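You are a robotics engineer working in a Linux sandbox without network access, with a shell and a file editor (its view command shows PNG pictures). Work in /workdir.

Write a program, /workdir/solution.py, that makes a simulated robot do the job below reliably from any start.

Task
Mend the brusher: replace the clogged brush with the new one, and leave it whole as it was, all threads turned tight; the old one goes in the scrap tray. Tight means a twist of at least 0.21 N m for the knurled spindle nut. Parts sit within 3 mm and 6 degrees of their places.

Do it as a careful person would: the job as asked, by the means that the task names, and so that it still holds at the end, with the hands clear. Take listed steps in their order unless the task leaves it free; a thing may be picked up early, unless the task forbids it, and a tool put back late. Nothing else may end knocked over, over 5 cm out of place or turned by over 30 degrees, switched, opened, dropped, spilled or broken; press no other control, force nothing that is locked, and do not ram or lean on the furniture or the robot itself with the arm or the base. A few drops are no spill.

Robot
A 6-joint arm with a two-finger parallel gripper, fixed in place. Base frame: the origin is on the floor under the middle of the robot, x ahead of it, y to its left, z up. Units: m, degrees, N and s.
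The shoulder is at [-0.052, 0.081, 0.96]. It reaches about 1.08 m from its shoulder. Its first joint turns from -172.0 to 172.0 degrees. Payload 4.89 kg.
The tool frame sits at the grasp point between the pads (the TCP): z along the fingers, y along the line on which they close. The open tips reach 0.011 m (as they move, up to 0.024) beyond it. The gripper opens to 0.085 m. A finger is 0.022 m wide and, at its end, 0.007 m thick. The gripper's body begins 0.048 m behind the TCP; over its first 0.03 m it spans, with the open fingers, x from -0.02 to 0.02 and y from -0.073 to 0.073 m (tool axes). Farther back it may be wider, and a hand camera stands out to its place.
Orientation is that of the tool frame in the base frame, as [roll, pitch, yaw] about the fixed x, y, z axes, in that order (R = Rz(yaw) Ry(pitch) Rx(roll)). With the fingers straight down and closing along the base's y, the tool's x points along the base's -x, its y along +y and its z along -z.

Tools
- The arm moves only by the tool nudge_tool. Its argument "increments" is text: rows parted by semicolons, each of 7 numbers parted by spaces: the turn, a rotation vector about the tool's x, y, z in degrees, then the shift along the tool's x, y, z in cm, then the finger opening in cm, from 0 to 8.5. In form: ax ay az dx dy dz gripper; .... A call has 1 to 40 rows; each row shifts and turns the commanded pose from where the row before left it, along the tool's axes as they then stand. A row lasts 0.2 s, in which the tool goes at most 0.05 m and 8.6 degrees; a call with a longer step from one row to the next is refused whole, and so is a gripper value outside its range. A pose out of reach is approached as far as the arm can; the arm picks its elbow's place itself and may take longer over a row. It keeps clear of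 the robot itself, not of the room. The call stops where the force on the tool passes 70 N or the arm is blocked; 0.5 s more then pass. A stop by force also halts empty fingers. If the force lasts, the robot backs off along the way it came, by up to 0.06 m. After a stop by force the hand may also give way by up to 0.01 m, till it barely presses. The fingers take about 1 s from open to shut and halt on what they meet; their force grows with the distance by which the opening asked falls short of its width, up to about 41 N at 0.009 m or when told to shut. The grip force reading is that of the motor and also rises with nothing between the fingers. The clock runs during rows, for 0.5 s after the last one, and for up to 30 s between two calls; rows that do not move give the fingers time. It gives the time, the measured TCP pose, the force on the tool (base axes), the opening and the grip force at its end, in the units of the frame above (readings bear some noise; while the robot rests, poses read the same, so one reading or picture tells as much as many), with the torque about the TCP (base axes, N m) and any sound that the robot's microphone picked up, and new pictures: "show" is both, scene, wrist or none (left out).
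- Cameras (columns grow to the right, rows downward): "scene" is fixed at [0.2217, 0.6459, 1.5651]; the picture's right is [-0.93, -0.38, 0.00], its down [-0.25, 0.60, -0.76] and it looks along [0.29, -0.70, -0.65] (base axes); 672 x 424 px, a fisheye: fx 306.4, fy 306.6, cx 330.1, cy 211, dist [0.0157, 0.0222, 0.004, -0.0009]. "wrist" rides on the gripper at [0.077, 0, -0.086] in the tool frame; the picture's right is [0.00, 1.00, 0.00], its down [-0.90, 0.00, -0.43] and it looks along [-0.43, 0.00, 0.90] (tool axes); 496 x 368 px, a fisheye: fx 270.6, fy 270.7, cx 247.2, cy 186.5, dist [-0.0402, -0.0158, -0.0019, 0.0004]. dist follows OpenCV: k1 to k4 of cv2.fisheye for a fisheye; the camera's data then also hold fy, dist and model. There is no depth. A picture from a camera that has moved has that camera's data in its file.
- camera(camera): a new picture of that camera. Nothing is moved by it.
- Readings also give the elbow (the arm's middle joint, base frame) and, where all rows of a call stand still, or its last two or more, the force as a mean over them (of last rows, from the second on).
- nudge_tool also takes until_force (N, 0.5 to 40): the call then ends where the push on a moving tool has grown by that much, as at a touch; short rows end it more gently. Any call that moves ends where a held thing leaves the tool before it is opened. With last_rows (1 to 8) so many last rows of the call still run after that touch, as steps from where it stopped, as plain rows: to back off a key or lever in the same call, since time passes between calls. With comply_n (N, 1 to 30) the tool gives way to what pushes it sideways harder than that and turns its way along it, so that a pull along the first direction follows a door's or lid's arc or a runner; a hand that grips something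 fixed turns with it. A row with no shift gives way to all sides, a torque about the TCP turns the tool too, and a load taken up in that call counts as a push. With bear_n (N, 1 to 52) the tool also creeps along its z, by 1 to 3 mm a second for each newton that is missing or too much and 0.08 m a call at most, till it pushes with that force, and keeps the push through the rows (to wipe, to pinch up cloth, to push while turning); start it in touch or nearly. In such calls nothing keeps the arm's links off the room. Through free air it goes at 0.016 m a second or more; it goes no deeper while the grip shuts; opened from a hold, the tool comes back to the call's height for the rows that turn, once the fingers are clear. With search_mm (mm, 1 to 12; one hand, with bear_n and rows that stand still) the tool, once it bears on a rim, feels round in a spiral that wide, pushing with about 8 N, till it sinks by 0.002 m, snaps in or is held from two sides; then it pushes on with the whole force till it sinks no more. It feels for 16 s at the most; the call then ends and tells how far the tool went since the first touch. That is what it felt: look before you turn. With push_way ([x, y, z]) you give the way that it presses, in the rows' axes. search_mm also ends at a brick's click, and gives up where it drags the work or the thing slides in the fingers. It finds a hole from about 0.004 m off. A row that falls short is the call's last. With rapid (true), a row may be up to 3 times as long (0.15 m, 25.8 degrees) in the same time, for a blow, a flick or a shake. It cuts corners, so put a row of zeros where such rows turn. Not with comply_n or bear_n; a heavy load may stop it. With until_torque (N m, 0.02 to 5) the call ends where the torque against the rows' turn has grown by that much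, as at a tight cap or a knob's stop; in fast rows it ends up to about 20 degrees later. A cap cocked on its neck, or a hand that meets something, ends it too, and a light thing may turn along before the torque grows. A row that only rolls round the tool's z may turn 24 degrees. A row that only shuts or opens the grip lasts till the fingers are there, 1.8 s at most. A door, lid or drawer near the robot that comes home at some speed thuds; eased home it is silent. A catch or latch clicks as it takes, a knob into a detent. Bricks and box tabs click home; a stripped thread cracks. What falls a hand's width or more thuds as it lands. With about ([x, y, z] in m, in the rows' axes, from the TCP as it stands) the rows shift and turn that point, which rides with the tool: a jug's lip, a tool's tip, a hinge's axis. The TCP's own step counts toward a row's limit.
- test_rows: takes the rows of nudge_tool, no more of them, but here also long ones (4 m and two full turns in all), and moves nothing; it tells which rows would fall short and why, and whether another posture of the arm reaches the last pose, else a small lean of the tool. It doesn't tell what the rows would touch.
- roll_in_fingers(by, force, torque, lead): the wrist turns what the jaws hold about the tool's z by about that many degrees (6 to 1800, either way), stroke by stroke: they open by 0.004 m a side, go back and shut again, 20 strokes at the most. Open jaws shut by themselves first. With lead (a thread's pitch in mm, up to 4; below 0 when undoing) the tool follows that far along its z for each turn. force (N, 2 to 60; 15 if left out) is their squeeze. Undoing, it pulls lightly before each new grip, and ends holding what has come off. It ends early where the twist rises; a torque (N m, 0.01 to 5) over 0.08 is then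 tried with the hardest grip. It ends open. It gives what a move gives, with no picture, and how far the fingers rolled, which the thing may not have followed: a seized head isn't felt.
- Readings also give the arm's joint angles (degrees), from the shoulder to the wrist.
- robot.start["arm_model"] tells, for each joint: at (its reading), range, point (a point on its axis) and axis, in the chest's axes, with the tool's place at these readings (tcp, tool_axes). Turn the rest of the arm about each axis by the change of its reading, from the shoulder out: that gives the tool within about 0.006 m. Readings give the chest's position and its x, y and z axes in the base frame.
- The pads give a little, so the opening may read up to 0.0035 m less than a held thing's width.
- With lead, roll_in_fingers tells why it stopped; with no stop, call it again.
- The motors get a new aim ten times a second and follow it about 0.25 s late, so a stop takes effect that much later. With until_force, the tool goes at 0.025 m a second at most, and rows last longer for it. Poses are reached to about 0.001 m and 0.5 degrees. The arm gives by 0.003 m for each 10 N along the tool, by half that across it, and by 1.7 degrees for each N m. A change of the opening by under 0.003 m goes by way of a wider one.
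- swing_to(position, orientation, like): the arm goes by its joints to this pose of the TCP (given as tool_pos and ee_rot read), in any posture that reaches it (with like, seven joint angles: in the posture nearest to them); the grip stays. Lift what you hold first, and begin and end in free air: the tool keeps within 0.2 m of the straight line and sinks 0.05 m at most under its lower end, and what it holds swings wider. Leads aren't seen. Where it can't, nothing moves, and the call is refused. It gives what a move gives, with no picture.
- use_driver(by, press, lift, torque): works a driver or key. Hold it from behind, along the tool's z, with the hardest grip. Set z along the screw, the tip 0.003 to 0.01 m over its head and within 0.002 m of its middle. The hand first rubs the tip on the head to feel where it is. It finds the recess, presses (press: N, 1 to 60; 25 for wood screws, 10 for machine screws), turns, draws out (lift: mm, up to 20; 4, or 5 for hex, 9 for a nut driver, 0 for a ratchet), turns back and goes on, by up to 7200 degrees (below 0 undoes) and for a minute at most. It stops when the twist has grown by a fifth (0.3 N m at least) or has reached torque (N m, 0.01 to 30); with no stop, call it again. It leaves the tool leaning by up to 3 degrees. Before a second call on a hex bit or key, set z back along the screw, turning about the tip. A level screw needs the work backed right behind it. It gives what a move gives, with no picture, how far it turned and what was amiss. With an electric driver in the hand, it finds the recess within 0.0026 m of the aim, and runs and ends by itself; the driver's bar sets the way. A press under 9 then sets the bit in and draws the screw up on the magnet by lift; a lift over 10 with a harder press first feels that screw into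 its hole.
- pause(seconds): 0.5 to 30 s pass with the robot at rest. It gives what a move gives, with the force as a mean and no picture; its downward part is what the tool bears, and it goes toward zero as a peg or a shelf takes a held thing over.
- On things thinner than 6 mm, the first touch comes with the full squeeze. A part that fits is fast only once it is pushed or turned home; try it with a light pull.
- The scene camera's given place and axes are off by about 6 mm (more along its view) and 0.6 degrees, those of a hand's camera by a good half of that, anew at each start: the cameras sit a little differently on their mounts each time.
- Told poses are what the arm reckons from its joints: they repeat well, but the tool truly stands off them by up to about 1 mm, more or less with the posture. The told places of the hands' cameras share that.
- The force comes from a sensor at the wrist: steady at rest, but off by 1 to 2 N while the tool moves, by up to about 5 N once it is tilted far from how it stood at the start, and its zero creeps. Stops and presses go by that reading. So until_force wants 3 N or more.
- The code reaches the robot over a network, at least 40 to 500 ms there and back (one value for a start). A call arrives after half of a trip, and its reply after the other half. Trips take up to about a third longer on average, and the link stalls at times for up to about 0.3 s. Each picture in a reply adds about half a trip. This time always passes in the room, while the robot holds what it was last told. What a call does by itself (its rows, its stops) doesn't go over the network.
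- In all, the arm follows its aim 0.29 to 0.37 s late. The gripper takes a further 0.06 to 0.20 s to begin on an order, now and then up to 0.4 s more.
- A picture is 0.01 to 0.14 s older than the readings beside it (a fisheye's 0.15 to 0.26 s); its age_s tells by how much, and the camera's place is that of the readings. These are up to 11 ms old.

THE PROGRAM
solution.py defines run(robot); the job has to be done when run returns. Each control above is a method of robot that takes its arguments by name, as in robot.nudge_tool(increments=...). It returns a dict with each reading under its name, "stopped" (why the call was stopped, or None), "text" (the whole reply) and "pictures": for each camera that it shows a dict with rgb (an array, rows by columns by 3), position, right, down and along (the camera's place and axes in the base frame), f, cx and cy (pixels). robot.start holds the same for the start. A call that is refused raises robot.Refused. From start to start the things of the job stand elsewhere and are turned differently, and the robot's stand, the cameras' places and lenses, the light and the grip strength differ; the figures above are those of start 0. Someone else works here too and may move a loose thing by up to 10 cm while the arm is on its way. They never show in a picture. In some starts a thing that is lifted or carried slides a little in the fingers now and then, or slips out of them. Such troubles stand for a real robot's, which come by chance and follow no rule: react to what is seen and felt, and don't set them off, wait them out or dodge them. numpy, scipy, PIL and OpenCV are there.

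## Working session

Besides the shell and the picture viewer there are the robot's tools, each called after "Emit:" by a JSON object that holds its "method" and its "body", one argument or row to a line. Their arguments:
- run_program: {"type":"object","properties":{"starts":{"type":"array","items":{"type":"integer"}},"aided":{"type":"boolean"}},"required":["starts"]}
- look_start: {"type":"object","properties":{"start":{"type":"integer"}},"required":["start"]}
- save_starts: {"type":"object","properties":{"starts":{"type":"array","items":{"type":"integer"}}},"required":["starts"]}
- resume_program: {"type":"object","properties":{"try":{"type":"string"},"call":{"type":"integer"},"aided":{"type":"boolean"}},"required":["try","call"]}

Start 0 reads:
clock: 0.0
tool_pos: [0.2566, 0.4984, 1.1613]
ee_rot: [179.9, 0.0, 180.0]
force: [0.0, 0.0, 0.0]
ft_torque: [0.0, 0.0, 0.0]
finger_gap: 0.0853
finger_force: 0.1
joint angles: [54.0, 3.6, 0.0, 83.6, 87.3, 90.0, 54.0]
elbow: [0.0701, 0.026, 1.3839]
chest position: [-0.0002, 0.0001, 0.96]
chest axes: [[1.0, 0.0, 0.0], [0.0, 1.0, 0.0], [0.0, 0.0, 1.0]]
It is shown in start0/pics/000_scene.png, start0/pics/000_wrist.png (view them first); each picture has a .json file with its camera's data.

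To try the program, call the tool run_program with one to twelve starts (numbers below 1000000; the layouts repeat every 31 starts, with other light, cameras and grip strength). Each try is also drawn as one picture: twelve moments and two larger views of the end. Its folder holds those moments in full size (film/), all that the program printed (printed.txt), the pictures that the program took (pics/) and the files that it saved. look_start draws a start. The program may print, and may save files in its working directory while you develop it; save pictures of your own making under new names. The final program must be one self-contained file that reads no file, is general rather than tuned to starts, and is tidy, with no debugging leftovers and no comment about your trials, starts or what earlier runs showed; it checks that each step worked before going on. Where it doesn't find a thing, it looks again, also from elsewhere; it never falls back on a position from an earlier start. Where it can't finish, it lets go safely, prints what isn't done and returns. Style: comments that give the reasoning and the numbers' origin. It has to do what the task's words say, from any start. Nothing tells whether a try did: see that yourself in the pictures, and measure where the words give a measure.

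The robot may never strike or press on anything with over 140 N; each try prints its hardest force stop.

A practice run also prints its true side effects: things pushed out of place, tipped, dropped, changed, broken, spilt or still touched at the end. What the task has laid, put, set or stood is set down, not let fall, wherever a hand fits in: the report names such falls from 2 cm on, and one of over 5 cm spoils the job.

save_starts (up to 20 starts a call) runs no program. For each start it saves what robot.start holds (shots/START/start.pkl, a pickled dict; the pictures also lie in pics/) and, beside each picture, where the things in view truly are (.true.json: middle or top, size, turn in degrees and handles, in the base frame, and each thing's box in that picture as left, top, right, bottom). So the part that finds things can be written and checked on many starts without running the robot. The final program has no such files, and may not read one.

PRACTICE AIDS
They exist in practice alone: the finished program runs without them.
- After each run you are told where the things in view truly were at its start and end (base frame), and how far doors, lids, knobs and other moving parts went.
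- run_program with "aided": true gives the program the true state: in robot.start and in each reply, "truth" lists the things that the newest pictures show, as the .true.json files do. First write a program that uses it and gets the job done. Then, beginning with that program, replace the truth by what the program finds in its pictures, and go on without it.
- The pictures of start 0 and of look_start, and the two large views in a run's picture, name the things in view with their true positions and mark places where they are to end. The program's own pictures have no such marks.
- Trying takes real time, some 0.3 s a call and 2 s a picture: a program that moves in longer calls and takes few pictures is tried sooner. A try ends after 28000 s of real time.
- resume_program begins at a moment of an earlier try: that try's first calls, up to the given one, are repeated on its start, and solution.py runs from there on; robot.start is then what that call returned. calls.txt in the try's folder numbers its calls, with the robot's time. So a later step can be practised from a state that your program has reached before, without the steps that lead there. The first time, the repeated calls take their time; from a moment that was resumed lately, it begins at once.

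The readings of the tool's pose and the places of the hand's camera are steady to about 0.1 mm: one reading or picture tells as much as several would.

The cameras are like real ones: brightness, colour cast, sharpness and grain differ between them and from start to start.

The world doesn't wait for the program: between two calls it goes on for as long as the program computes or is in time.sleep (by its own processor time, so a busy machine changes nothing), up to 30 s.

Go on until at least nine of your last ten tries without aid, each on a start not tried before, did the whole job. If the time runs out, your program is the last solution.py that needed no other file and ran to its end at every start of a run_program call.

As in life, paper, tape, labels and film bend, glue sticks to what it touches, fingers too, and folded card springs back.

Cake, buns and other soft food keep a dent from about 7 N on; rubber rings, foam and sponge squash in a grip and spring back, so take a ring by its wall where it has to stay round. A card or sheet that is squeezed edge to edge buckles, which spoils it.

```bash
cd /workdir; ls -laR . | head -50; cat start0/pics/*.json
```

```text
.:
total 16
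drwxr-xr-x  4 agent agent 4096 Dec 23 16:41 .
drwxr-xr-x 22 root  root  4096 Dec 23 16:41 ..
drwxr-xr-x  2 agent agent 4096 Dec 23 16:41 pics
drwxr-xr-x  3 agent agent 4096 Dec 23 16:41 start0

./pics:
total 8
drwxr-xr-x 2 agent agent 4096 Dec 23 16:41 .
drwxr-xr-x 4 agent agent 4096 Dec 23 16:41 ..

./start0:
total 12
drwxr-xr-x 3 agent agent 4096 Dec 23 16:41 .
drwxr-xr-x 4 agent agent 4096 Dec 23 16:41 ..
drwxr-xr-x 2 agent agent 4096 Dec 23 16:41 pics

./start0/pics:
total 672
drwxr-xr-x 2 agent agent   4096 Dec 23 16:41 .
drwxr-xr-x 3 agent agent   4096 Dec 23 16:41 ..
-rw-r--r-- 1 agent agent    272 Jan  1  1970 000_scene.json
-rw-r--r-- 1 agent agent 409345 Jan  1  1970 000_scene.png
-rw-r--r-- 1 agent agent    272 Jan  1  1970 000_wrist.json
-rw-r--r-- 1 agent agent 260834 Jan  1  1970 000_wrist.png
{"position": [0.2217, 0.6459, 1.5651], "right": [-0.926, -0.3776, 0.0], "down": [-0.2465, 0.6045, -0.7575], "along": [0.286, -0.7014, -0.6528], "f": 306.4, "cx": 330.1, "cy": 211.0, "fy": 306.6, "dist": [0.0157, 0.0222, 0.004, -0.0009], "model": "fisheye", "age_s": 0.154}{"position": [0.1806, 0.499, 1.2476], "right": [0.0006, 1.0, 0.0019], "down": [0.9023, -0.0014, 0.4312], "along": [0.4312, 0.0015, -0.9023], "f": 270.6, "cx": 247.2, "cy": 186.5, "fy": 270.7, "dist": [-0.0402, -0.0158, -0.0019, 0.0004], "model": "fisheye", "age_s": 0.241}
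```

View /workdir/start0/pics/000_scene.png

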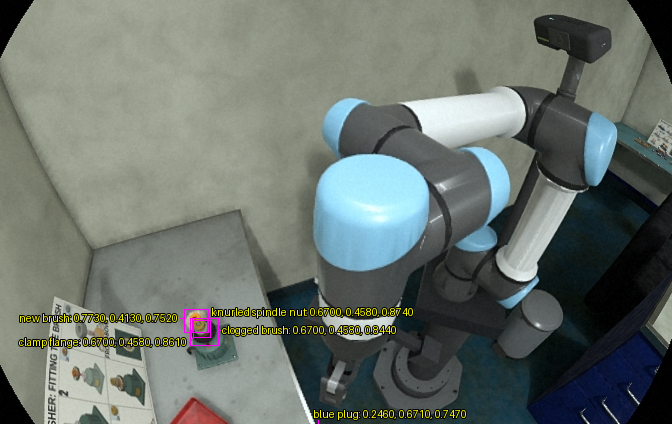

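View /workdir/start0/pics/000_wrist.png

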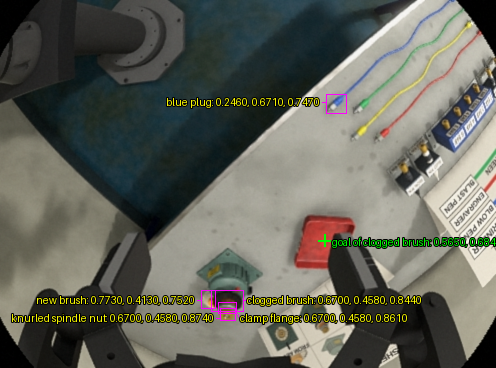

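Emit:
{"method": "save_starts", "body": {
  "starts": [0,1,2,3,4,5,6,7,8,9,10,11,12,13,14,15]
}}

```text
shots/0: start.pkl, pics/000_scene.true.json, pics/000_wrist.true.json
shots/1: start.pkl, pics/000_scene.true.json, pics/000_wrist.true.json
shots/2: start.pkl, pics/000_scene.true.json, pics/000_wrist.true.json
shots/3: start.pkl, pics/000_scene.true.json, pics/000_wrist.true.json
shots/4: start.pkl, pics/000_scene.true.json, pics/000_wrist.true.json
shots/5: start.pkl, pics/000_scene.true.json, pics/000_wrist.true.json
shots/6: start.pkl, pics/000_scene.true.json, pics/000_wrist.true.json
shots/7: start.pkl, pics/000_scene.true.json, pics/000_wrist.true.json
shots/8: start.pkl, pics/000_scene.true.json, pics/000_wrist.true.json
shots/9: start.pkl, pics/000_scene.true.json, pics/000_wrist.true.json
shots/10: start.pkl, pics/000_scene.true.json, pics/000_wrist.true.json
shots/11: start.pkl, pics/000_scene.true.json, pics/000_wrist.true.json
shots/12: start.pkl, pics/000_scene.true.json, pics/000_wrist.true.json
shots/13: start.pkl, pics/000_scene.true.json, pics/000_wrist.true.json
shots/14: start.pkl, pics/000_scene.true.json, pics/000_wrist.true.json
shots/15: start.pkl, pics/000_scene.true.json, pics/000_wrist.true.json
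```

Emit:
{"method": "look_start", "body": {
  "start": 1
}}

```text
clock: 0.0
tool_pos: [0.5594, 0.0422, 1.0909]
ee_rot: [-180.0, 0.1, 180.0]
force: [0.0, 0.0, 0.0]
ft_torque: [0.0, 0.0, 0.0]
finger_gap: 0.0851
finger_force: 0.1
joint angles: [-10.7, -0.8, 0.0, 98.4, 97.7, 90.0, -10.7]
elbow: [0.055, 0.008, 1.3849]
chest position: [-0.0, -0.0001, 0.9599]
chest axes: [[1.0, 0.0, 0.0], [0.0, 1.0, 0.0], [0.0, 0.0, 1.0]]
pictures: runs/002_start1/pics/000_scene.png, runs/002_start1/pics/000_wrist.png
```

```bash
cd /workdir; ls -R shots/0; cat shots/0/pics/*.true.json; python3 -c "
import pickle
d=pickle.load(open('shots/0/start.pkl','rb'))
for k,v in d.items():
    if k=='pictures':
        for c,p in v.items(): print(c,{a:(b if a!='rgb' else b.shape) for a,b in p.items()})
    else: print(k,repr(v))
"; nproc; free -g; python3 -V; pip list 2>/dev/null
```

```text
shots/0:
pics
start.pkl

shots/0/pics:
000_scene.json
000_scene.png
000_scene.true.json
000_wrist.json
000_wrist.png
000_wrist.true.json
{"time_s": 0.0, "things": [{"name": "new brush", "centre": [0.773, 0.413, 0.752], "size": [0.071, 0.071, 0.024], "yaw": -49.0, "tilt": 0, "foot_top_z": [0.74, 0.764], "box": [184, 309, 208, 332]}, {"name": "clamp flange", "centre": [0.67, 0.458, 0.861], "size": [0.04, 0.038, 0.01], "yaw": -45.0, "tilt": 0, "foot_top_z": [0.856, 0.866], "box": [193, 320, 210, 337]}, {"name": "knurled spindle nut", "centre": [0.67, 0.458, 0.874], "size": [0.032, 0.03, 0.017], "yaw": -45.0, "tilt": 0, "foot_top_z": [0.866, 0.883], "box": [192, 318, 207, 332]}, {"name": "clogged brush", "centre": [0.67, 0.458, 0.844], "size": [0.071, 0.071, 0.024], "yaw": -45.0, "tilt": 0, "foot_top_z": [0.832, 0.856], "box": [190, 318, 218, 345]}, {"name": "scrap tray", "top": [0.565, 0.684, 0.744], "size": [0.13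, 0.11], "yaw": -6.0}, {"name": "blue plug", "centre": [0.246, 0.671, 0.747], "size": [0.014, 0.016, 0.044], "yaw": -45.0, "tilt": 90, "foot_top_z": [0.74, 0.754], "box": [313, 476, 323, 493]}]}{"time_s": 0.0, "things": [{"name": "new brush", "centre": [0.773, 0.413, 0.752], "size": [0.071, 0.071, 0.024], "yaw": -49.0, "tilt": 0, "foot_top_z": [0.74, 0.764], "box": [201, 290, 215, 308]}, {"name": "clamp flange", "centre": [0.67, 0.458, 0.861], "size": [0.04, 0.038, 0.01], "yaw": -45.0, "tilt": 0, "foot_top_z": [0.856, 0.866], "box": [218, 302, 236, 313]}, {"name": "knurled spindle nut", "centre": [0.67, 0.458, 0.874], "size": [0.032, 0.03, 0.017], "yaw": -45.0, "tilt": 0, "foot_top_z": [0.866, 0.883], "box": [220, 308, 235, 320]}, {"name": "clogged brush", "centre": [0.67, 0.458, 0.844], "size": [0.071, 0.071, 0.024], "yaw": -45.0, "tilt": 0, "foot_top_z": [0.832, 0.856], "box": [211, 290, 243, 311]}, {"name": "scrap tray", "top": [0.565, 0.684, 0.744], "size": [0.13, 0.11], "yaw": -6.0}, {"name": "blue plug", "centre": [0.246, 0.671, 0.747], "size": [0.014, 0.016, 0.044], "yaw": -45.0, "tilt": 90, "foot_top_z": [0.74, 0.754], "box": [326, 94, 346, 113]}]}stopped None
text 'clock: 0.0\ntool_pos: [0.2566, 0.4984, 1.1613]\nee_rot: [179.9, 0.0, 180.0]\nforce: [0.0, 0.0, 0.0]\nft_torque: [0.0, 0.0, 0.0]\nfinger_gap: 0.0853\nfinger_force: 0.1\njoint angles: [54.0, 3.6, 0.0, 83.6, 87.3, 90.0, 54.0]\nelbow: [0.0701, 0.026, 1.3839]\nchest position: [-0.0002, 0.0001, 0.96]\nchest axes: [[1.0, 0.0, 0.0], [0.0, 1.0, 0.0], [0.0, 0.0, 1.0]]'
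clock 0.0
tool_pos [0.2566, 0.4984, 1.1613]
ee_rot [179.9, 0.0, 180.0]
force [0.0, 0.0, 0.0]
ft_torque [0.0, 0.0, 0.0]
finger_gap 0.0853
finger_force 0.1
joint angles [54.0, 3.6, 0.0, 83.6, 87.3, 90.0, 54.0]
elbow [0.0701, 0.026, 1.3839]
chest position [-0.0002, 0.0001, 0.96]
chest axes [[1.0, 0.0, 0.0], [0.0, 1.0, 0.0], [0.0, 0.0, 1.0]]
scene {'position': array([0.2217, 0.6459, 1.5651]), 'right': array([-0.926 , -0.3776,  0.    ]), 'down': array([-0.2465,  0.6045, -0.7575]), 'along': array([ 0.286 , -0.7014, -0.6528]), 'f': 306.4, 'cx': 330.1, 'cy': 211.0, 'fy': 306.6, 'dist': array([ 0.0157,  0.0222,  0.004 , -0.0009]), 'model': 'fisheye', 'age_s': 0.154, 'rgb': (424, 672, 3)}
wrist {'position': array([0.1806, 0.499 , 1.2476]), 'right': array([6.0e-04, 1.0e+00, 1.9e-03]), 'down': array([ 0.9023, -0.0014,  0.4312]), 'along': array([ 0.4312,  0.0015, -0.9023]), 'f': 270.6, 'cx': 247.2, 'cy': 186.5, 'fy': 270.7, 'dist': array([-0.0402, -0.0158, -0.0019,  0.0004]), 'model': 'fisheye', 'age_s': 0.241, 'rgb': (368, 496, 3)}
arm_model {'at': [53.96, 3.64, 0.0, 83.56, 87.28, 89.98, 53.99], 'range': [[-170.0, 170.0], [-95.0, 112.0], [0.0, 0.0], [2.0, 164.0], [-66.0, 273.0], [-170.0, 170.0], [-175.0, 175.0]], 'point': [[0.06, 0.0, 0.0], [-0.0516, 0.0812, 0.0], [-0.0516, 0.0812, 0.0], [0.0702, 0.0259, 0.4241], [0.3006, 0.3425, 0.4433], [0.1979, 0.4173, 0.4433], [0.2567, 0.4983, 0.3434]], 'axis': [[0.0, 0.0, 1.0], [-0.8086, 0.5883, 0.0], [0.0, 0.0, 0.0], [-0.8086, 0.5883, 0.0], [0.8086, -0.5883, 0.0], [-0.5883, -0.8086, -0.0014], [0.0005, 0.0013, -1.0]], 'slides': [False, False, False, False, False, False, False], 'tcp': [0.2568, 0.4984, 0.2014], 'tool_axes': [[-1.0, 0.0005, -0.0005], [0.0005, 1.0, 0.0013], [0.0005, 0.0013, -1.0]]}
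2
               total        used        free      shared  buff/cache   available
Mem:               3           0           3           0           0           3
Swap:              0           0           0
Python 3.13.15
```

View /workdir/runs/002_start1/pics/000_scene.png

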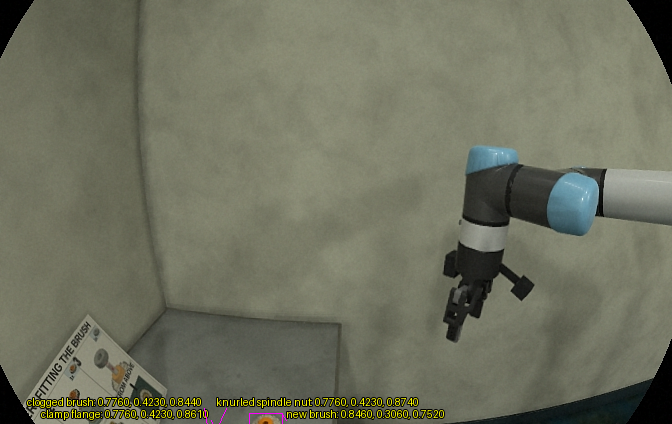

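View /workdir/runs/002_start1/pics/000_wrist.png

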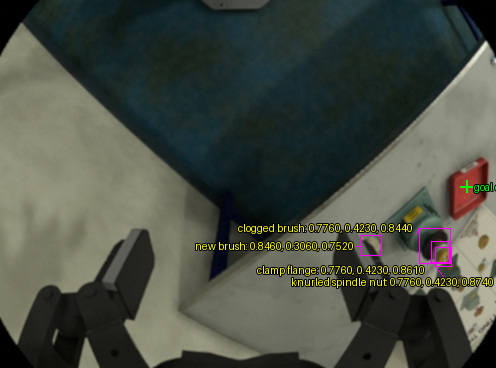

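Emit:
{"method": "save_starts", "body": {
  "starts": [16,17,18,19,20,21,22,23,24,25,26,27,28,29,30]
}}

```text
shots/16: start.pkl, pics/000_scene.true.json, pics/000_wrist.true.json
shots/17: start.pkl, pics/000_scene.true.json, pics/000_wrist.true.json
shots/18: start.pkl, pics/000_scene.true.json, pics/000_wrist.true.json
shots/19: start.pkl, pics/000_scene.true.json, pics/000_wrist.true.json
shots/20: start.pkl, pics/000_scene.true.json, pics/000_wrist.true.json
shots/21: start.pkl, pics/000_scene.true.json, pics/000_wrist.true.json
shots/22: start.pkl, pics/000_scene.true.json, pics/000_wrist.true.json
shots/23: start.pkl, pics/000_scene.true.json, pics/000_wrist.true.json
shots/24: start.pkl, pics/000_scene.true.json, pics/000_wrist.true.json
shots/25: start.pkl, pics/000_scene.true.json, pics/000_wrist.true.json
shots/26: start.pkl, pics/000_scene.true.json, pics/000_wrist.true.json
shots/27: start.pkl, pics/000_scene.true.json, pics/000_wrist.true.json
shots/28: start.pkl, pics/000_scene.true.json, pics/000_wrist.true.json
shots/29: start.pkl, pics/000_scene.true.json, pics/000_wrist.true.json
shots/30: start.pkl, pics/000_scene.true.json, pics/000_wrist.true.json
```

```bash
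cd /workdir; cat > lst.py <<'E'
import json,pickle,numpy as np,glob
from PIL import Image
for s in range(31):
    try: d=pickle.load(open(f'shots/{s}/start.pkl','rb'))
    except: continue
    T={}
    for c in ('scene','wrist'):
        for t in json.load(open(f'shots/{s}/pics/000_{c}.true.json'))['things']:
            T[t['name']]=t
    print(s,'tool',d['tool_pos'],d['ee_rot'],'chest',d['chest position'],d['joint angles'], 'cam', d['pictures']['scene']['position'])
    print('    ',' | '.join(f"{n}:{t.get('centre',t.get('top'))} {t['size']} {t['yaw']}" for n,t in T.items() if n in('new brush','knurled spindle nut','scrap tray')), [n for n in T if n not in('new brush','knurled spindle nut','scrap tray','clamp flange','clogged brush')])
E
python3 lst.py
```

```text
0 tool [0.2566, 0.4984, 1.1613] [179.9, 0.0, 180.0] chest [-0.0002, 0.0001, 0.96] [54.0, 3.6, 0.0, 83.6, 87.3, 90.0, 54.0] cam [0.2217 0.6459 1.5651]
     new brush:[0.773, 0.413, 0.752] [0.071, 0.071, 0.024] -49.0 | knurled spindle nut:[0.67, 0.458, 0.874] [0.032, 0.03, 0.017] -45.0 | scrap tray:[0.565, 0.684, 0.744] [0.13, 0.11] -6.0 ['blue plug']
1 tool [0.5594, 0.0422, 1.0909] [-180.0, 0.1, 180.0] chest [-0.0, -0.0001, 0.9599] [-10.7, -0.8, 0.0, 98.4, 97.7, 90.0, -10.7] cam [0.4043 0.4963 1.4074]
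     new brush:[0.846, 0.306, 0.752] [0.071, 0.071, 0.024] 73.0 | knurled spindle nut:[0.776, 0.423, 0.874] [0.032, 0.03, 0.017] -45.0 | scrap tray:[0.689, 0.578, 0.744] [0.13, 0.11] -65.0 []
2 tool [0.438, 0.182, 1.1558] [180.0, 0.0, 180.0] chest [0.0, -0.0001, 0.96] [7.1, -12.7, 0.0, 99.3, 86.6, 90.0, 7.0] cam [ 0.2201 -0.6448  1.4063]
     new brush:[0.767, 0.323, 0.752] [0.071, 0.071, 0.024] 1.0 | scrap tray:[0.578, 0.554, 0.744] [0.13, 0.11] -28.0 []
3 tool [0.3144, 0.4791, 1.0689] [180.0, 0.0, -180.0] chest [0.0, -0.0001, 0.9598] [47.7, 5.4, 0.0, 95.1, 100.6, 90.0, 47.7] cam [0.2258 0.6492 1.4085]
     new brush:[0.882, 0.322, 0.752] [0.071, 0.071, 0.024] -84.0 | knurled spindle nut:[0.741, 0.387, 0.874] [0.032, 0.03, 0.017] -45.0 | scrap tray:[0.563, 0.507, 0.755] [0.14, 0.12, 0.03] -62.0 ['blue plug', 'green plug', 'yellow plug', 'red plug']
4 tool [0.6176, -0.0642, 1.1345] [180.0, 0.0, -180.0] chest [-0.0, -0.0, 0.9598] [-20.4, 7.2, 0.0, 83.6, 90.7, 90.0, -20.3] cam [0.4043 0.6462 1.4077]
     new brush:[0.916, 0.273, 0.752] [0.071, 0.071, 0.024] 172.0 | knurled spindle nut:[0.741, 0.459, 0.874] [0.032, 0.03, 0.017] -45.0 | scrap tray:[0.627, 0.667, 0.744] [0.13, 0.11] -31.0 []
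5 tool [0.4197, 0.3924, 1.1697] [-180.0, 0.0, 180.0] chest [0.0002, -0.0001, 0.96] [32.9, 3.3, 0.0, 82.7, 85.9, 90.0, 32.9] cam [0.4041 0.4967 1.4064]
     new brush:[0.747, 0.312, 0.752] [0.071, 0.071, 0.024] -105.0 | knurled spindle nut:[0.741, 0.458, 0.874] [0.032, 0.03, 0.017] -45.0 | scrap tray:[0.556, 0.503, 0.744] [0.13, 0.11] -27.0 []
6 tool [0.3753, 0.2323, 1.1154] [180.0, 0.1, -180.0] chest [0.0, 0.0002, 0.9601] [16.3, -17.0, 0.0, 108.3, 91.4, 90.0, 16.3] cam [0.405  0.501  1.5661]
     new brush:[0.883, 0.308, 0.752] [0.071, 0.071, 0.024] -70.0 | knurled spindle nut:[0.776, 0.423, 0.874] [0.032, 0.03, 0.017] -45.0 | scrap tray:[0.579, 0.522, 0.744] [0.13, 0.11] -62.0 []
7 tool [0.62, 0.085, 1.1079] [-180.0, 0.0, 180.0] chest [0.0, -0.0001, 0.96] [-5.1, 8.0, 0.0, 86.5, 94.5, 90.0, -5.1] cam [ 0.0552 -0.4974  1.4086]
     new brush:[0.81, 0.183, 0.752] [0.071, 0.071, 0.024] -127.0 | knurled spindle nut:[0.67, 0.458, 0.874] [0.032, 0.03, 0.017] -45.0 | scrap tray:[0.523, 0.567, 0.744] [0.13, 0.11] -66.0 []
8 tool [0.1121, 0.5493, 1.1376] [180.0, 0.0, 180.0] chest [0.0001, -0.0001, 0.9599] [70.5, 5.8, 0.0, 84.7, 90.5, 90.0, 70.5] cam [0.3978 0.4987 1.5636]
     new brush:[0.673, 0.312, 0.752] [0.071, 0.071, 0.024] -21.0 | knurled spindle nut:[0.6, 0.458, 0.874] [0.032, 0.03, 0.017] -45.0 | scrap tray:[0.409, 0.598, 0.744] [0.13, 0.11] -76.0 ['blue plug', 'green plug', 'yellow plug']
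9 tool [0.3205, -0.5111, 1.1004] [179.9, 0.0, 180.0] chest [-0.0, 0.0001, 0.9601] [-76.5, 9.2, 0.0, 86.3, 95.4, 90.0, -76.5] cam [0.4004 0.6446 1.4069]
     new brush:[0.85, -0.472, 0.752] [0.071, 0.071, 0.024] -126.0 | knurled spindle nut:[0.898, -0.2, 0.874] [0.032, 0.03, 0.017] -90.0 | scrap tray:[0.932, -0.019, 0.744] [0.13, 0.11] -127.0 []
10 tool [0.2903, 0.4178, 1.15] [180.0, 0.0, -180.0] chest [0.0, 0.0001, 0.96] [44.8, -4.6, 0.0, 93.4, 88.8, 90.0, 44.8] cam [ 0.0523 -0.6446  1.5694]
     new brush:[0.75, 0.301, 0.752] [0.071, 0.071, 0.024] 112.0 | knurled spindle nut:[0.776, 0.423, 0.874] [0.032, 0.03, 0.017] -45.0 | scrap tray:[0.636, 0.513, 0.744] [0.13, 0.11] -25.0 []
11 tool [0.5341, 0.0036, 1.0999] [-180.0, 0.0, -180.0] chest [-0.0001, 0.0001, 0.9601] [-16.0, -4.7, 0.0, 100.8, 96.1, 90.0, -16.0] cam [0.0528 0.647  1.5648]
     new brush:[0.836, 0.317, 0.752] [0.071, 0.071, 0.024] 123.0 | knurled spindle nut:[0.705, 0.494, 0.874] [0.032, 0.03, 0.017] -45.0 | scrap tray:[0.518, 0.618, 0.744] [0.13, 0.11] -14.0 []
12 tool [0.1477, 0.456, 1.1239] [180.0, 0.0, 180.0] chest [0.0, -0.0, 0.96] [62.4, -6.3, 0.0, 98.7, 92.4, 90.0, 62.3] cam [0.4034 0.4977 1.5647]
     new brush:[0.757, 0.305, 0.752] [0.071, 0.071, 0.024] -101.0 | knurled spindle nut:[0.706, 0.423, 0.874] [0.032, 0.03, 0.017] -45.0 | scrap tray:[0.571, 0.481, 0.744] [0.13, 0.11] -46.0 ['blue plug']
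13 tool [0.4265, 0.2329, 1.1716] [-180.0, 0.1, -180.0] chest [0.0001, -0.0, 0.9599] [14.5, -10.5, 0.0, 95.3, 84.9, 90.0, 14.5] cam [0.4047 0.4984 1.5659]
     new brush:[0.866, 0.183, 0.752] [0.071, 0.071, 0.024] -28.0 | knurled spindle nut:[0.706, 0.423, 0.874] [0.032, 0.03, 0.017] -45.0 | scrap tray:[0.58, 0.568, 0.744] [0.13, 0.11] -65.0 []
14 tool [0.4243, 0.4862, 1.1009] [180.0, 0.0, -179.9] chest [-0.0001, 0.0002, 0.96] [40.4, 13.9, 0.0, 80.5, 94.4, 90.0, 40.3] cam [ 0.0557 -0.5005  1.5681]
     new brush:[0.921, 0.242, 0.752] [0.071, 0.071, 0.024] 179.0 | knurled spindle nut:[0.776, 0.352, 0.874] [0.032, 0.03, 0.017] -45.0 | scrap tray:[0.588, 0.483, 0.755] [0.14, 0.12, 0.03] -38.0 ['blue plug', 'yellow plug', 'green plug', 'red plug']
15 tool [0.3466, 0.2763, 1.0764] [-180.0, 0.0, 180.0] chest [0.0001, 0.0001, 0.9602] [24.3, -15.6, 0.0, 113.0, 97.5, 90.0, 24.3] cam [ 0.0531 -0.4956  1.4065]
     new brush:[0.804, 0.44, 0.752] [0.071, 0.071, 0.024] 41.0 | scrap tray:[0.509, 0.661, 0.744] [0.13, 0.11] -35.0 []
16 tool [0.1031, 0.4942, 1.151] [180.0, 0.0, 180.0] chest [0.0, -0.0001, 0.9602] [69.3, -1.9, 0.0, 90.7, 88.8, 90.0, 69.3] cam [0.4018 0.6468 1.5619]
     new brush:[0.817, 0.497, 0.752] [0.071, 0.071, 0.024] 87.0 | knurled spindle nut:[0.67, 0.458, 0.874] [0.032, 0.03, 0.017] -45.0 | scrap tray:[0.507, 0.506, 0.744] [0.13, 0.11] -20.0 []
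17 tool [0.5593, 0.0411, 1.1412] [-180.0, 0.1, 180.0] chest [0.0001, -0.0001, 0.9601] [-10.8, -1.3, 0.0, 91.5, 90.3, 90.0, -10.8] cam [0.398  0.4996 1.5634]
     new brush:[0.775, 0.282, 0.752] [0.071, 0.071, 0.024] 34.0 | knurled spindle nut:[0.6, 0.458, 0.874] [0.032, 0.03, 0.017] -45.0 | scrap tray:[0.405, 0.554, 0.744] [0.13, 0.11] -75.0 []
18 tool [0.5116, 0.036, 1.111] [179.9, 0.0, 180.0] chest [-0.0002, 0.0001, 0.9601] [-12.7, -7.9, 0.0, 102.0, 94.1, 89.9, -12.7] cam [ 0.2185 -0.6458  1.4051]
     new brush:[0.82, 0.241, 0.752] [0.071, 0.071, 0.024] 146.0 | knurled spindle nut:[0.741, 0.317, 0.874] [0.032, 0.03, 0.017] -45.0 | scrap tray:[0.61, 0.425, 0.744] [0.13, 0.11] -69.0 []
19 tool [0.5255, 0.1951, 1.151] [-180.0, 0.0, 180.0] chest [0.0001, -0.0001, 0.9601] [7.4, -0.7, 0.0, 89.5, 88.8, 90.0, 7.4] cam [ 0.048  -0.4952  1.5662]
     new brush:[0.887, 0.355, 0.752] [0.071, 0.071, 0.024] 46.0 | knurled spindle nut:[0.635, 0.494, 0.874] [0.032, 0.03, 0.017] -45.0 | scrap tray:[0.443, 0.617, 0.744] [0.13, 0.11] -27.0 []
20 tool [0.5605, -0.0046, 1.0633] [180.0, 0.0, 180.0] chest [-0.0001, 0.0001, 0.96] [-16.1, -0.2, 0.0, 101.9, 101.7, 90.0, -16.1] cam [ 0.049  -0.6456  1.4052]
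     new brush:[0.878, 0.354, 0.752] [0.071, 0.071, 0.024] 59.0 | knurled spindle nut:[0.741, 0.529, 0.874] [0.032, 0.03, 0.017] -45.0 | scrap tray:[0.62, 0.689, 0.744] [0.13, 0.11] -66.0 []
21 tool [0.5014, 0.0498, 1.1704] [180.0, 0.0, -179.9] chest [0.0001, -0.0001, 0.96] [-11.1, -9.1, 0.0, 94.3, 85.3, 90.0, -11.2] cam [ 0.0487 -0.4958  1.4051]
     new brush:[0.913, 0.215, 0.752] [0.071, 0.071, 0.024] 160.0 | knurled spindle nut:[0.776, 0.352, 0.874] [0.032, 0.03, 0.017] -45.0 | scrap tray:[0.604, 0.406, 0.744] [0.13, 0.11] -10.0 []
22 tool [0.2092, 0.522, 1.1233] [180.0, 0.0, 180.0] chest [-0.0001, -0.0, 0.9599] [59.8, 4.7, 0.0, 88.0, 92.7, 90.0, 59.8] cam [ 0.0554 -0.4988  1.407 ]
     new brush:[0.84, 0.379, 0.752] [0.071, 0.071, 0.024] -95.0 | knurled spindle nut:[0.741, 0.458, 0.874] [0.032, 0.03, 0.017] -45.0 | scrap tray:[0.641, 0.602, 0.744] [0.13, 0.11] -59.0 ['blue plug', 'green plug']
23 tool [0.5898, 0.2385, 1.0683] [-180.0, 0.0, -180.0] chest [-0.0001, -0.0, 0.9599] [10.9, 10.7, 0.0, 89.1, 99.8, 90.0, 10.9] cam [0.4057 0.65   1.4075]
     new brush:[0.859, 0.442, 0.752] [0.071, 0.071, 0.024] 83.0 | knurled spindle nut:[0.741, 0.458, 0.874] [0.032, 0.03, 0.017] -45.0 | scrap tray:[0.603, 0.606, 0.744] [0.13, 0.11] -69.0 []
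24 tool [0.2879, 0.4445, 1.0696] [-180.0, 0.0, 180.0] chest [0.0, 0.0, 0.9599] [47.3, -0.5, 0.0, 101.3, 100.8, 90.0, 47.3] cam [ 0.0543 -0.6485  1.4053]
     new brush:[0.823, 0.162, 0.752] [0.071, 0.071, 0.024] 90.0 | knurled spindle nut:[0.741, 0.387, 0.874] [0.032, 0.03, 0.017] -45.0 | scrap tray:[0.614, 0.493, 0.744] [0.13, 0.11] -51.0 ['blue plug', 'green plug', 'yellow plug', 'red plug']
25 tool [0.6082, -0.0555, 1.1081] [180.0, 0.0, 180.0] chest [-0.0, -0.0001, 0.9601] [-19.9, 5.9, 0.0, 88.9, 94.8, 90.0, -19.9] cam [ 0.2249 -0.6484  1.5662]
     new brush:[0.791, 0.248, 0.752] [0.071, 0.071, 0.024] -108.0 | knurled spindle nut:[0.741, 0.388, 0.874] [0.032, 0.03, 0.017] -45.0 | scrap tray:[0.569, 0.561, 0.744] [0.13, 0.11] -20.0 []
26 tool [0.3827, 0.5181, 1.0994] [180.0, 0.0, 180.0] chest [-0.0001, 0.0001, 0.9598] [45.4, 14.2, 0.0, 80.2, 94.5, 90.0, 45.4] cam [ 0.2232 -0.4992  1.5641]
     new brush:[0.821, 0.227, 0.752] [0.071, 0.071, 0.024] 173.0 | knurled spindle nut:[0.741, 0.387, 0.874] [0.032, 0.03, 0.017] -45.0 | scrap tray:[0.588, 0.467, 0.755] [0.14, 0.12, 0.03] -63.0 ['blue plug', 'yellow plug', 'green plug', 'red plug']
27 tool [0.3012, 0.4279, 1.1596] [180.0, 0.0, 180.0] chest [-0.0, 0.0001, 0.9599] [44.8, -2.6, 0.0, 90.1, 87.6, 90.0, 44.8] cam [0.0548 0.6515 1.5658]
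     new brush:[0.787, 0.271, 0.752] [0.071, 0.071, 0.024] 110.0 | knurled spindle nut:[0.706, 0.423, 0.874] [0.032, 0.03, 0.017] -45.0 | scrap tray:[0.64, 0.559, 0.744] [0.13, 0.11] -47.0 []
28 tool [0.5425, 0.2594, 1.1468] [-179.9, 0.0, 180.0] chest [0.0, 0.0001, 0.9601] [14.1, 5.3, 0.0, 83.8, 89.1, 90.0, 14.1] cam [0.4048 0.6505 1.5656]
     new brush:[0.829, 0.444, 0.752] [0.071, 0.071, 0.024] 29.0 | knurled spindle nut:[0.706, 0.423, 0.874] [0.032, 0.03, 0.017] -45.0 | scrap tray:[0.543, 0.612, 0.744] [0.13, 0.11] -37.0 []
29 tool [0.506, -0.124, 1.1709] [-179.9, 0.0, 180.0] chest [0.0001, -0.0001, 0.9599] [-32.4, -6.5, 0.0, 92.0, 85.5, 90.1, -32.4] cam [ 0.0484 -0.4968  1.5643]
     new brush:[0.927, 0.255, 0.752] [0.071, 0.071, 0.024] 85.0 | knurled spindle nut:[0.741, 0.388, 0.874] [0.032, 0.03, 0.017] -45.0 | scrap tray:[0.566, 0.544, 0.744] [0.13, 0.11] -67.0 []
30 tool [0.2933, 0.3886, 1.0676] [-180.0, 0.0, -180.0] chest [-0.0001, 0.0001, 0.96] [41.8, -7.1, 0.0, 107.7, 100.6, 90.0, 41.8] cam [0.0537 0.6516 1.4047]
     new brush:[0.836, 0.198, 0.752] [0.071, 0.071, 0.024] 23.0 | knurled spindle nut:[0.706, 0.352, 0.874] [0.032, 0.03, 0.017] -45.0 | scrap tray:[0.543, 0.46, 0.755] [0.14, 0.12, 0.03] -85.0 ['blue plug', 'green plug', 'yellow plug', 'red plug']
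```

```bash
cd /workdir; cat > mont.py <<'E'
import sys
from PIL import Image, ImageDraw
def mont(files,out,cols,scale=1.0,labels=None):
    ims=[Image.open(f).convert('RGB') if isinstance(f,str) else Image.fromarray(f) for f in files]
    w=int(max(i.width for i in ims)*scale);h=int(max(i.height for i in ims)*scale)
    rows=(len(ims)+cols-1)//cols
    M=Image.new('RGB',(w*cols,h*rows))
    for k,i in enumerate(ims):
        i=i.resize((int(i.width*scale),int(i.height*scale)),Image.LANCZOS)
        ImageDraw.Draw(i).text((3,3),str(labels[k]) if labels else str(k),fill=(255,255,0))
        M.paste(i,((k%cols)*w,(k//cols)*h))
    M.save(out)
if __name__=='__main__':
    mont(sys.argv[4:],sys.argv[1],int(sys.argv[2]),float(sys.argv[3]))
E
mkdir -p tmp; python3 -c "
from mont import mont
mont([f'shots/{s}/pics/000_wrist.png' for s in range(16)],'tmp/w1.png',4,1.0,list(range(16)))
mont([f'shots/{s}/pics/000_scene.png' for s in range(12)],'tmp/s1.png',3,1.0,list(range(12)))
mont([f'shots/{s}/pics/000_wrist.png' for s in range(16,31)],'tmp/w2.png',4,1.0,list(range(16,31)))
"
```

```text
(no output)
```

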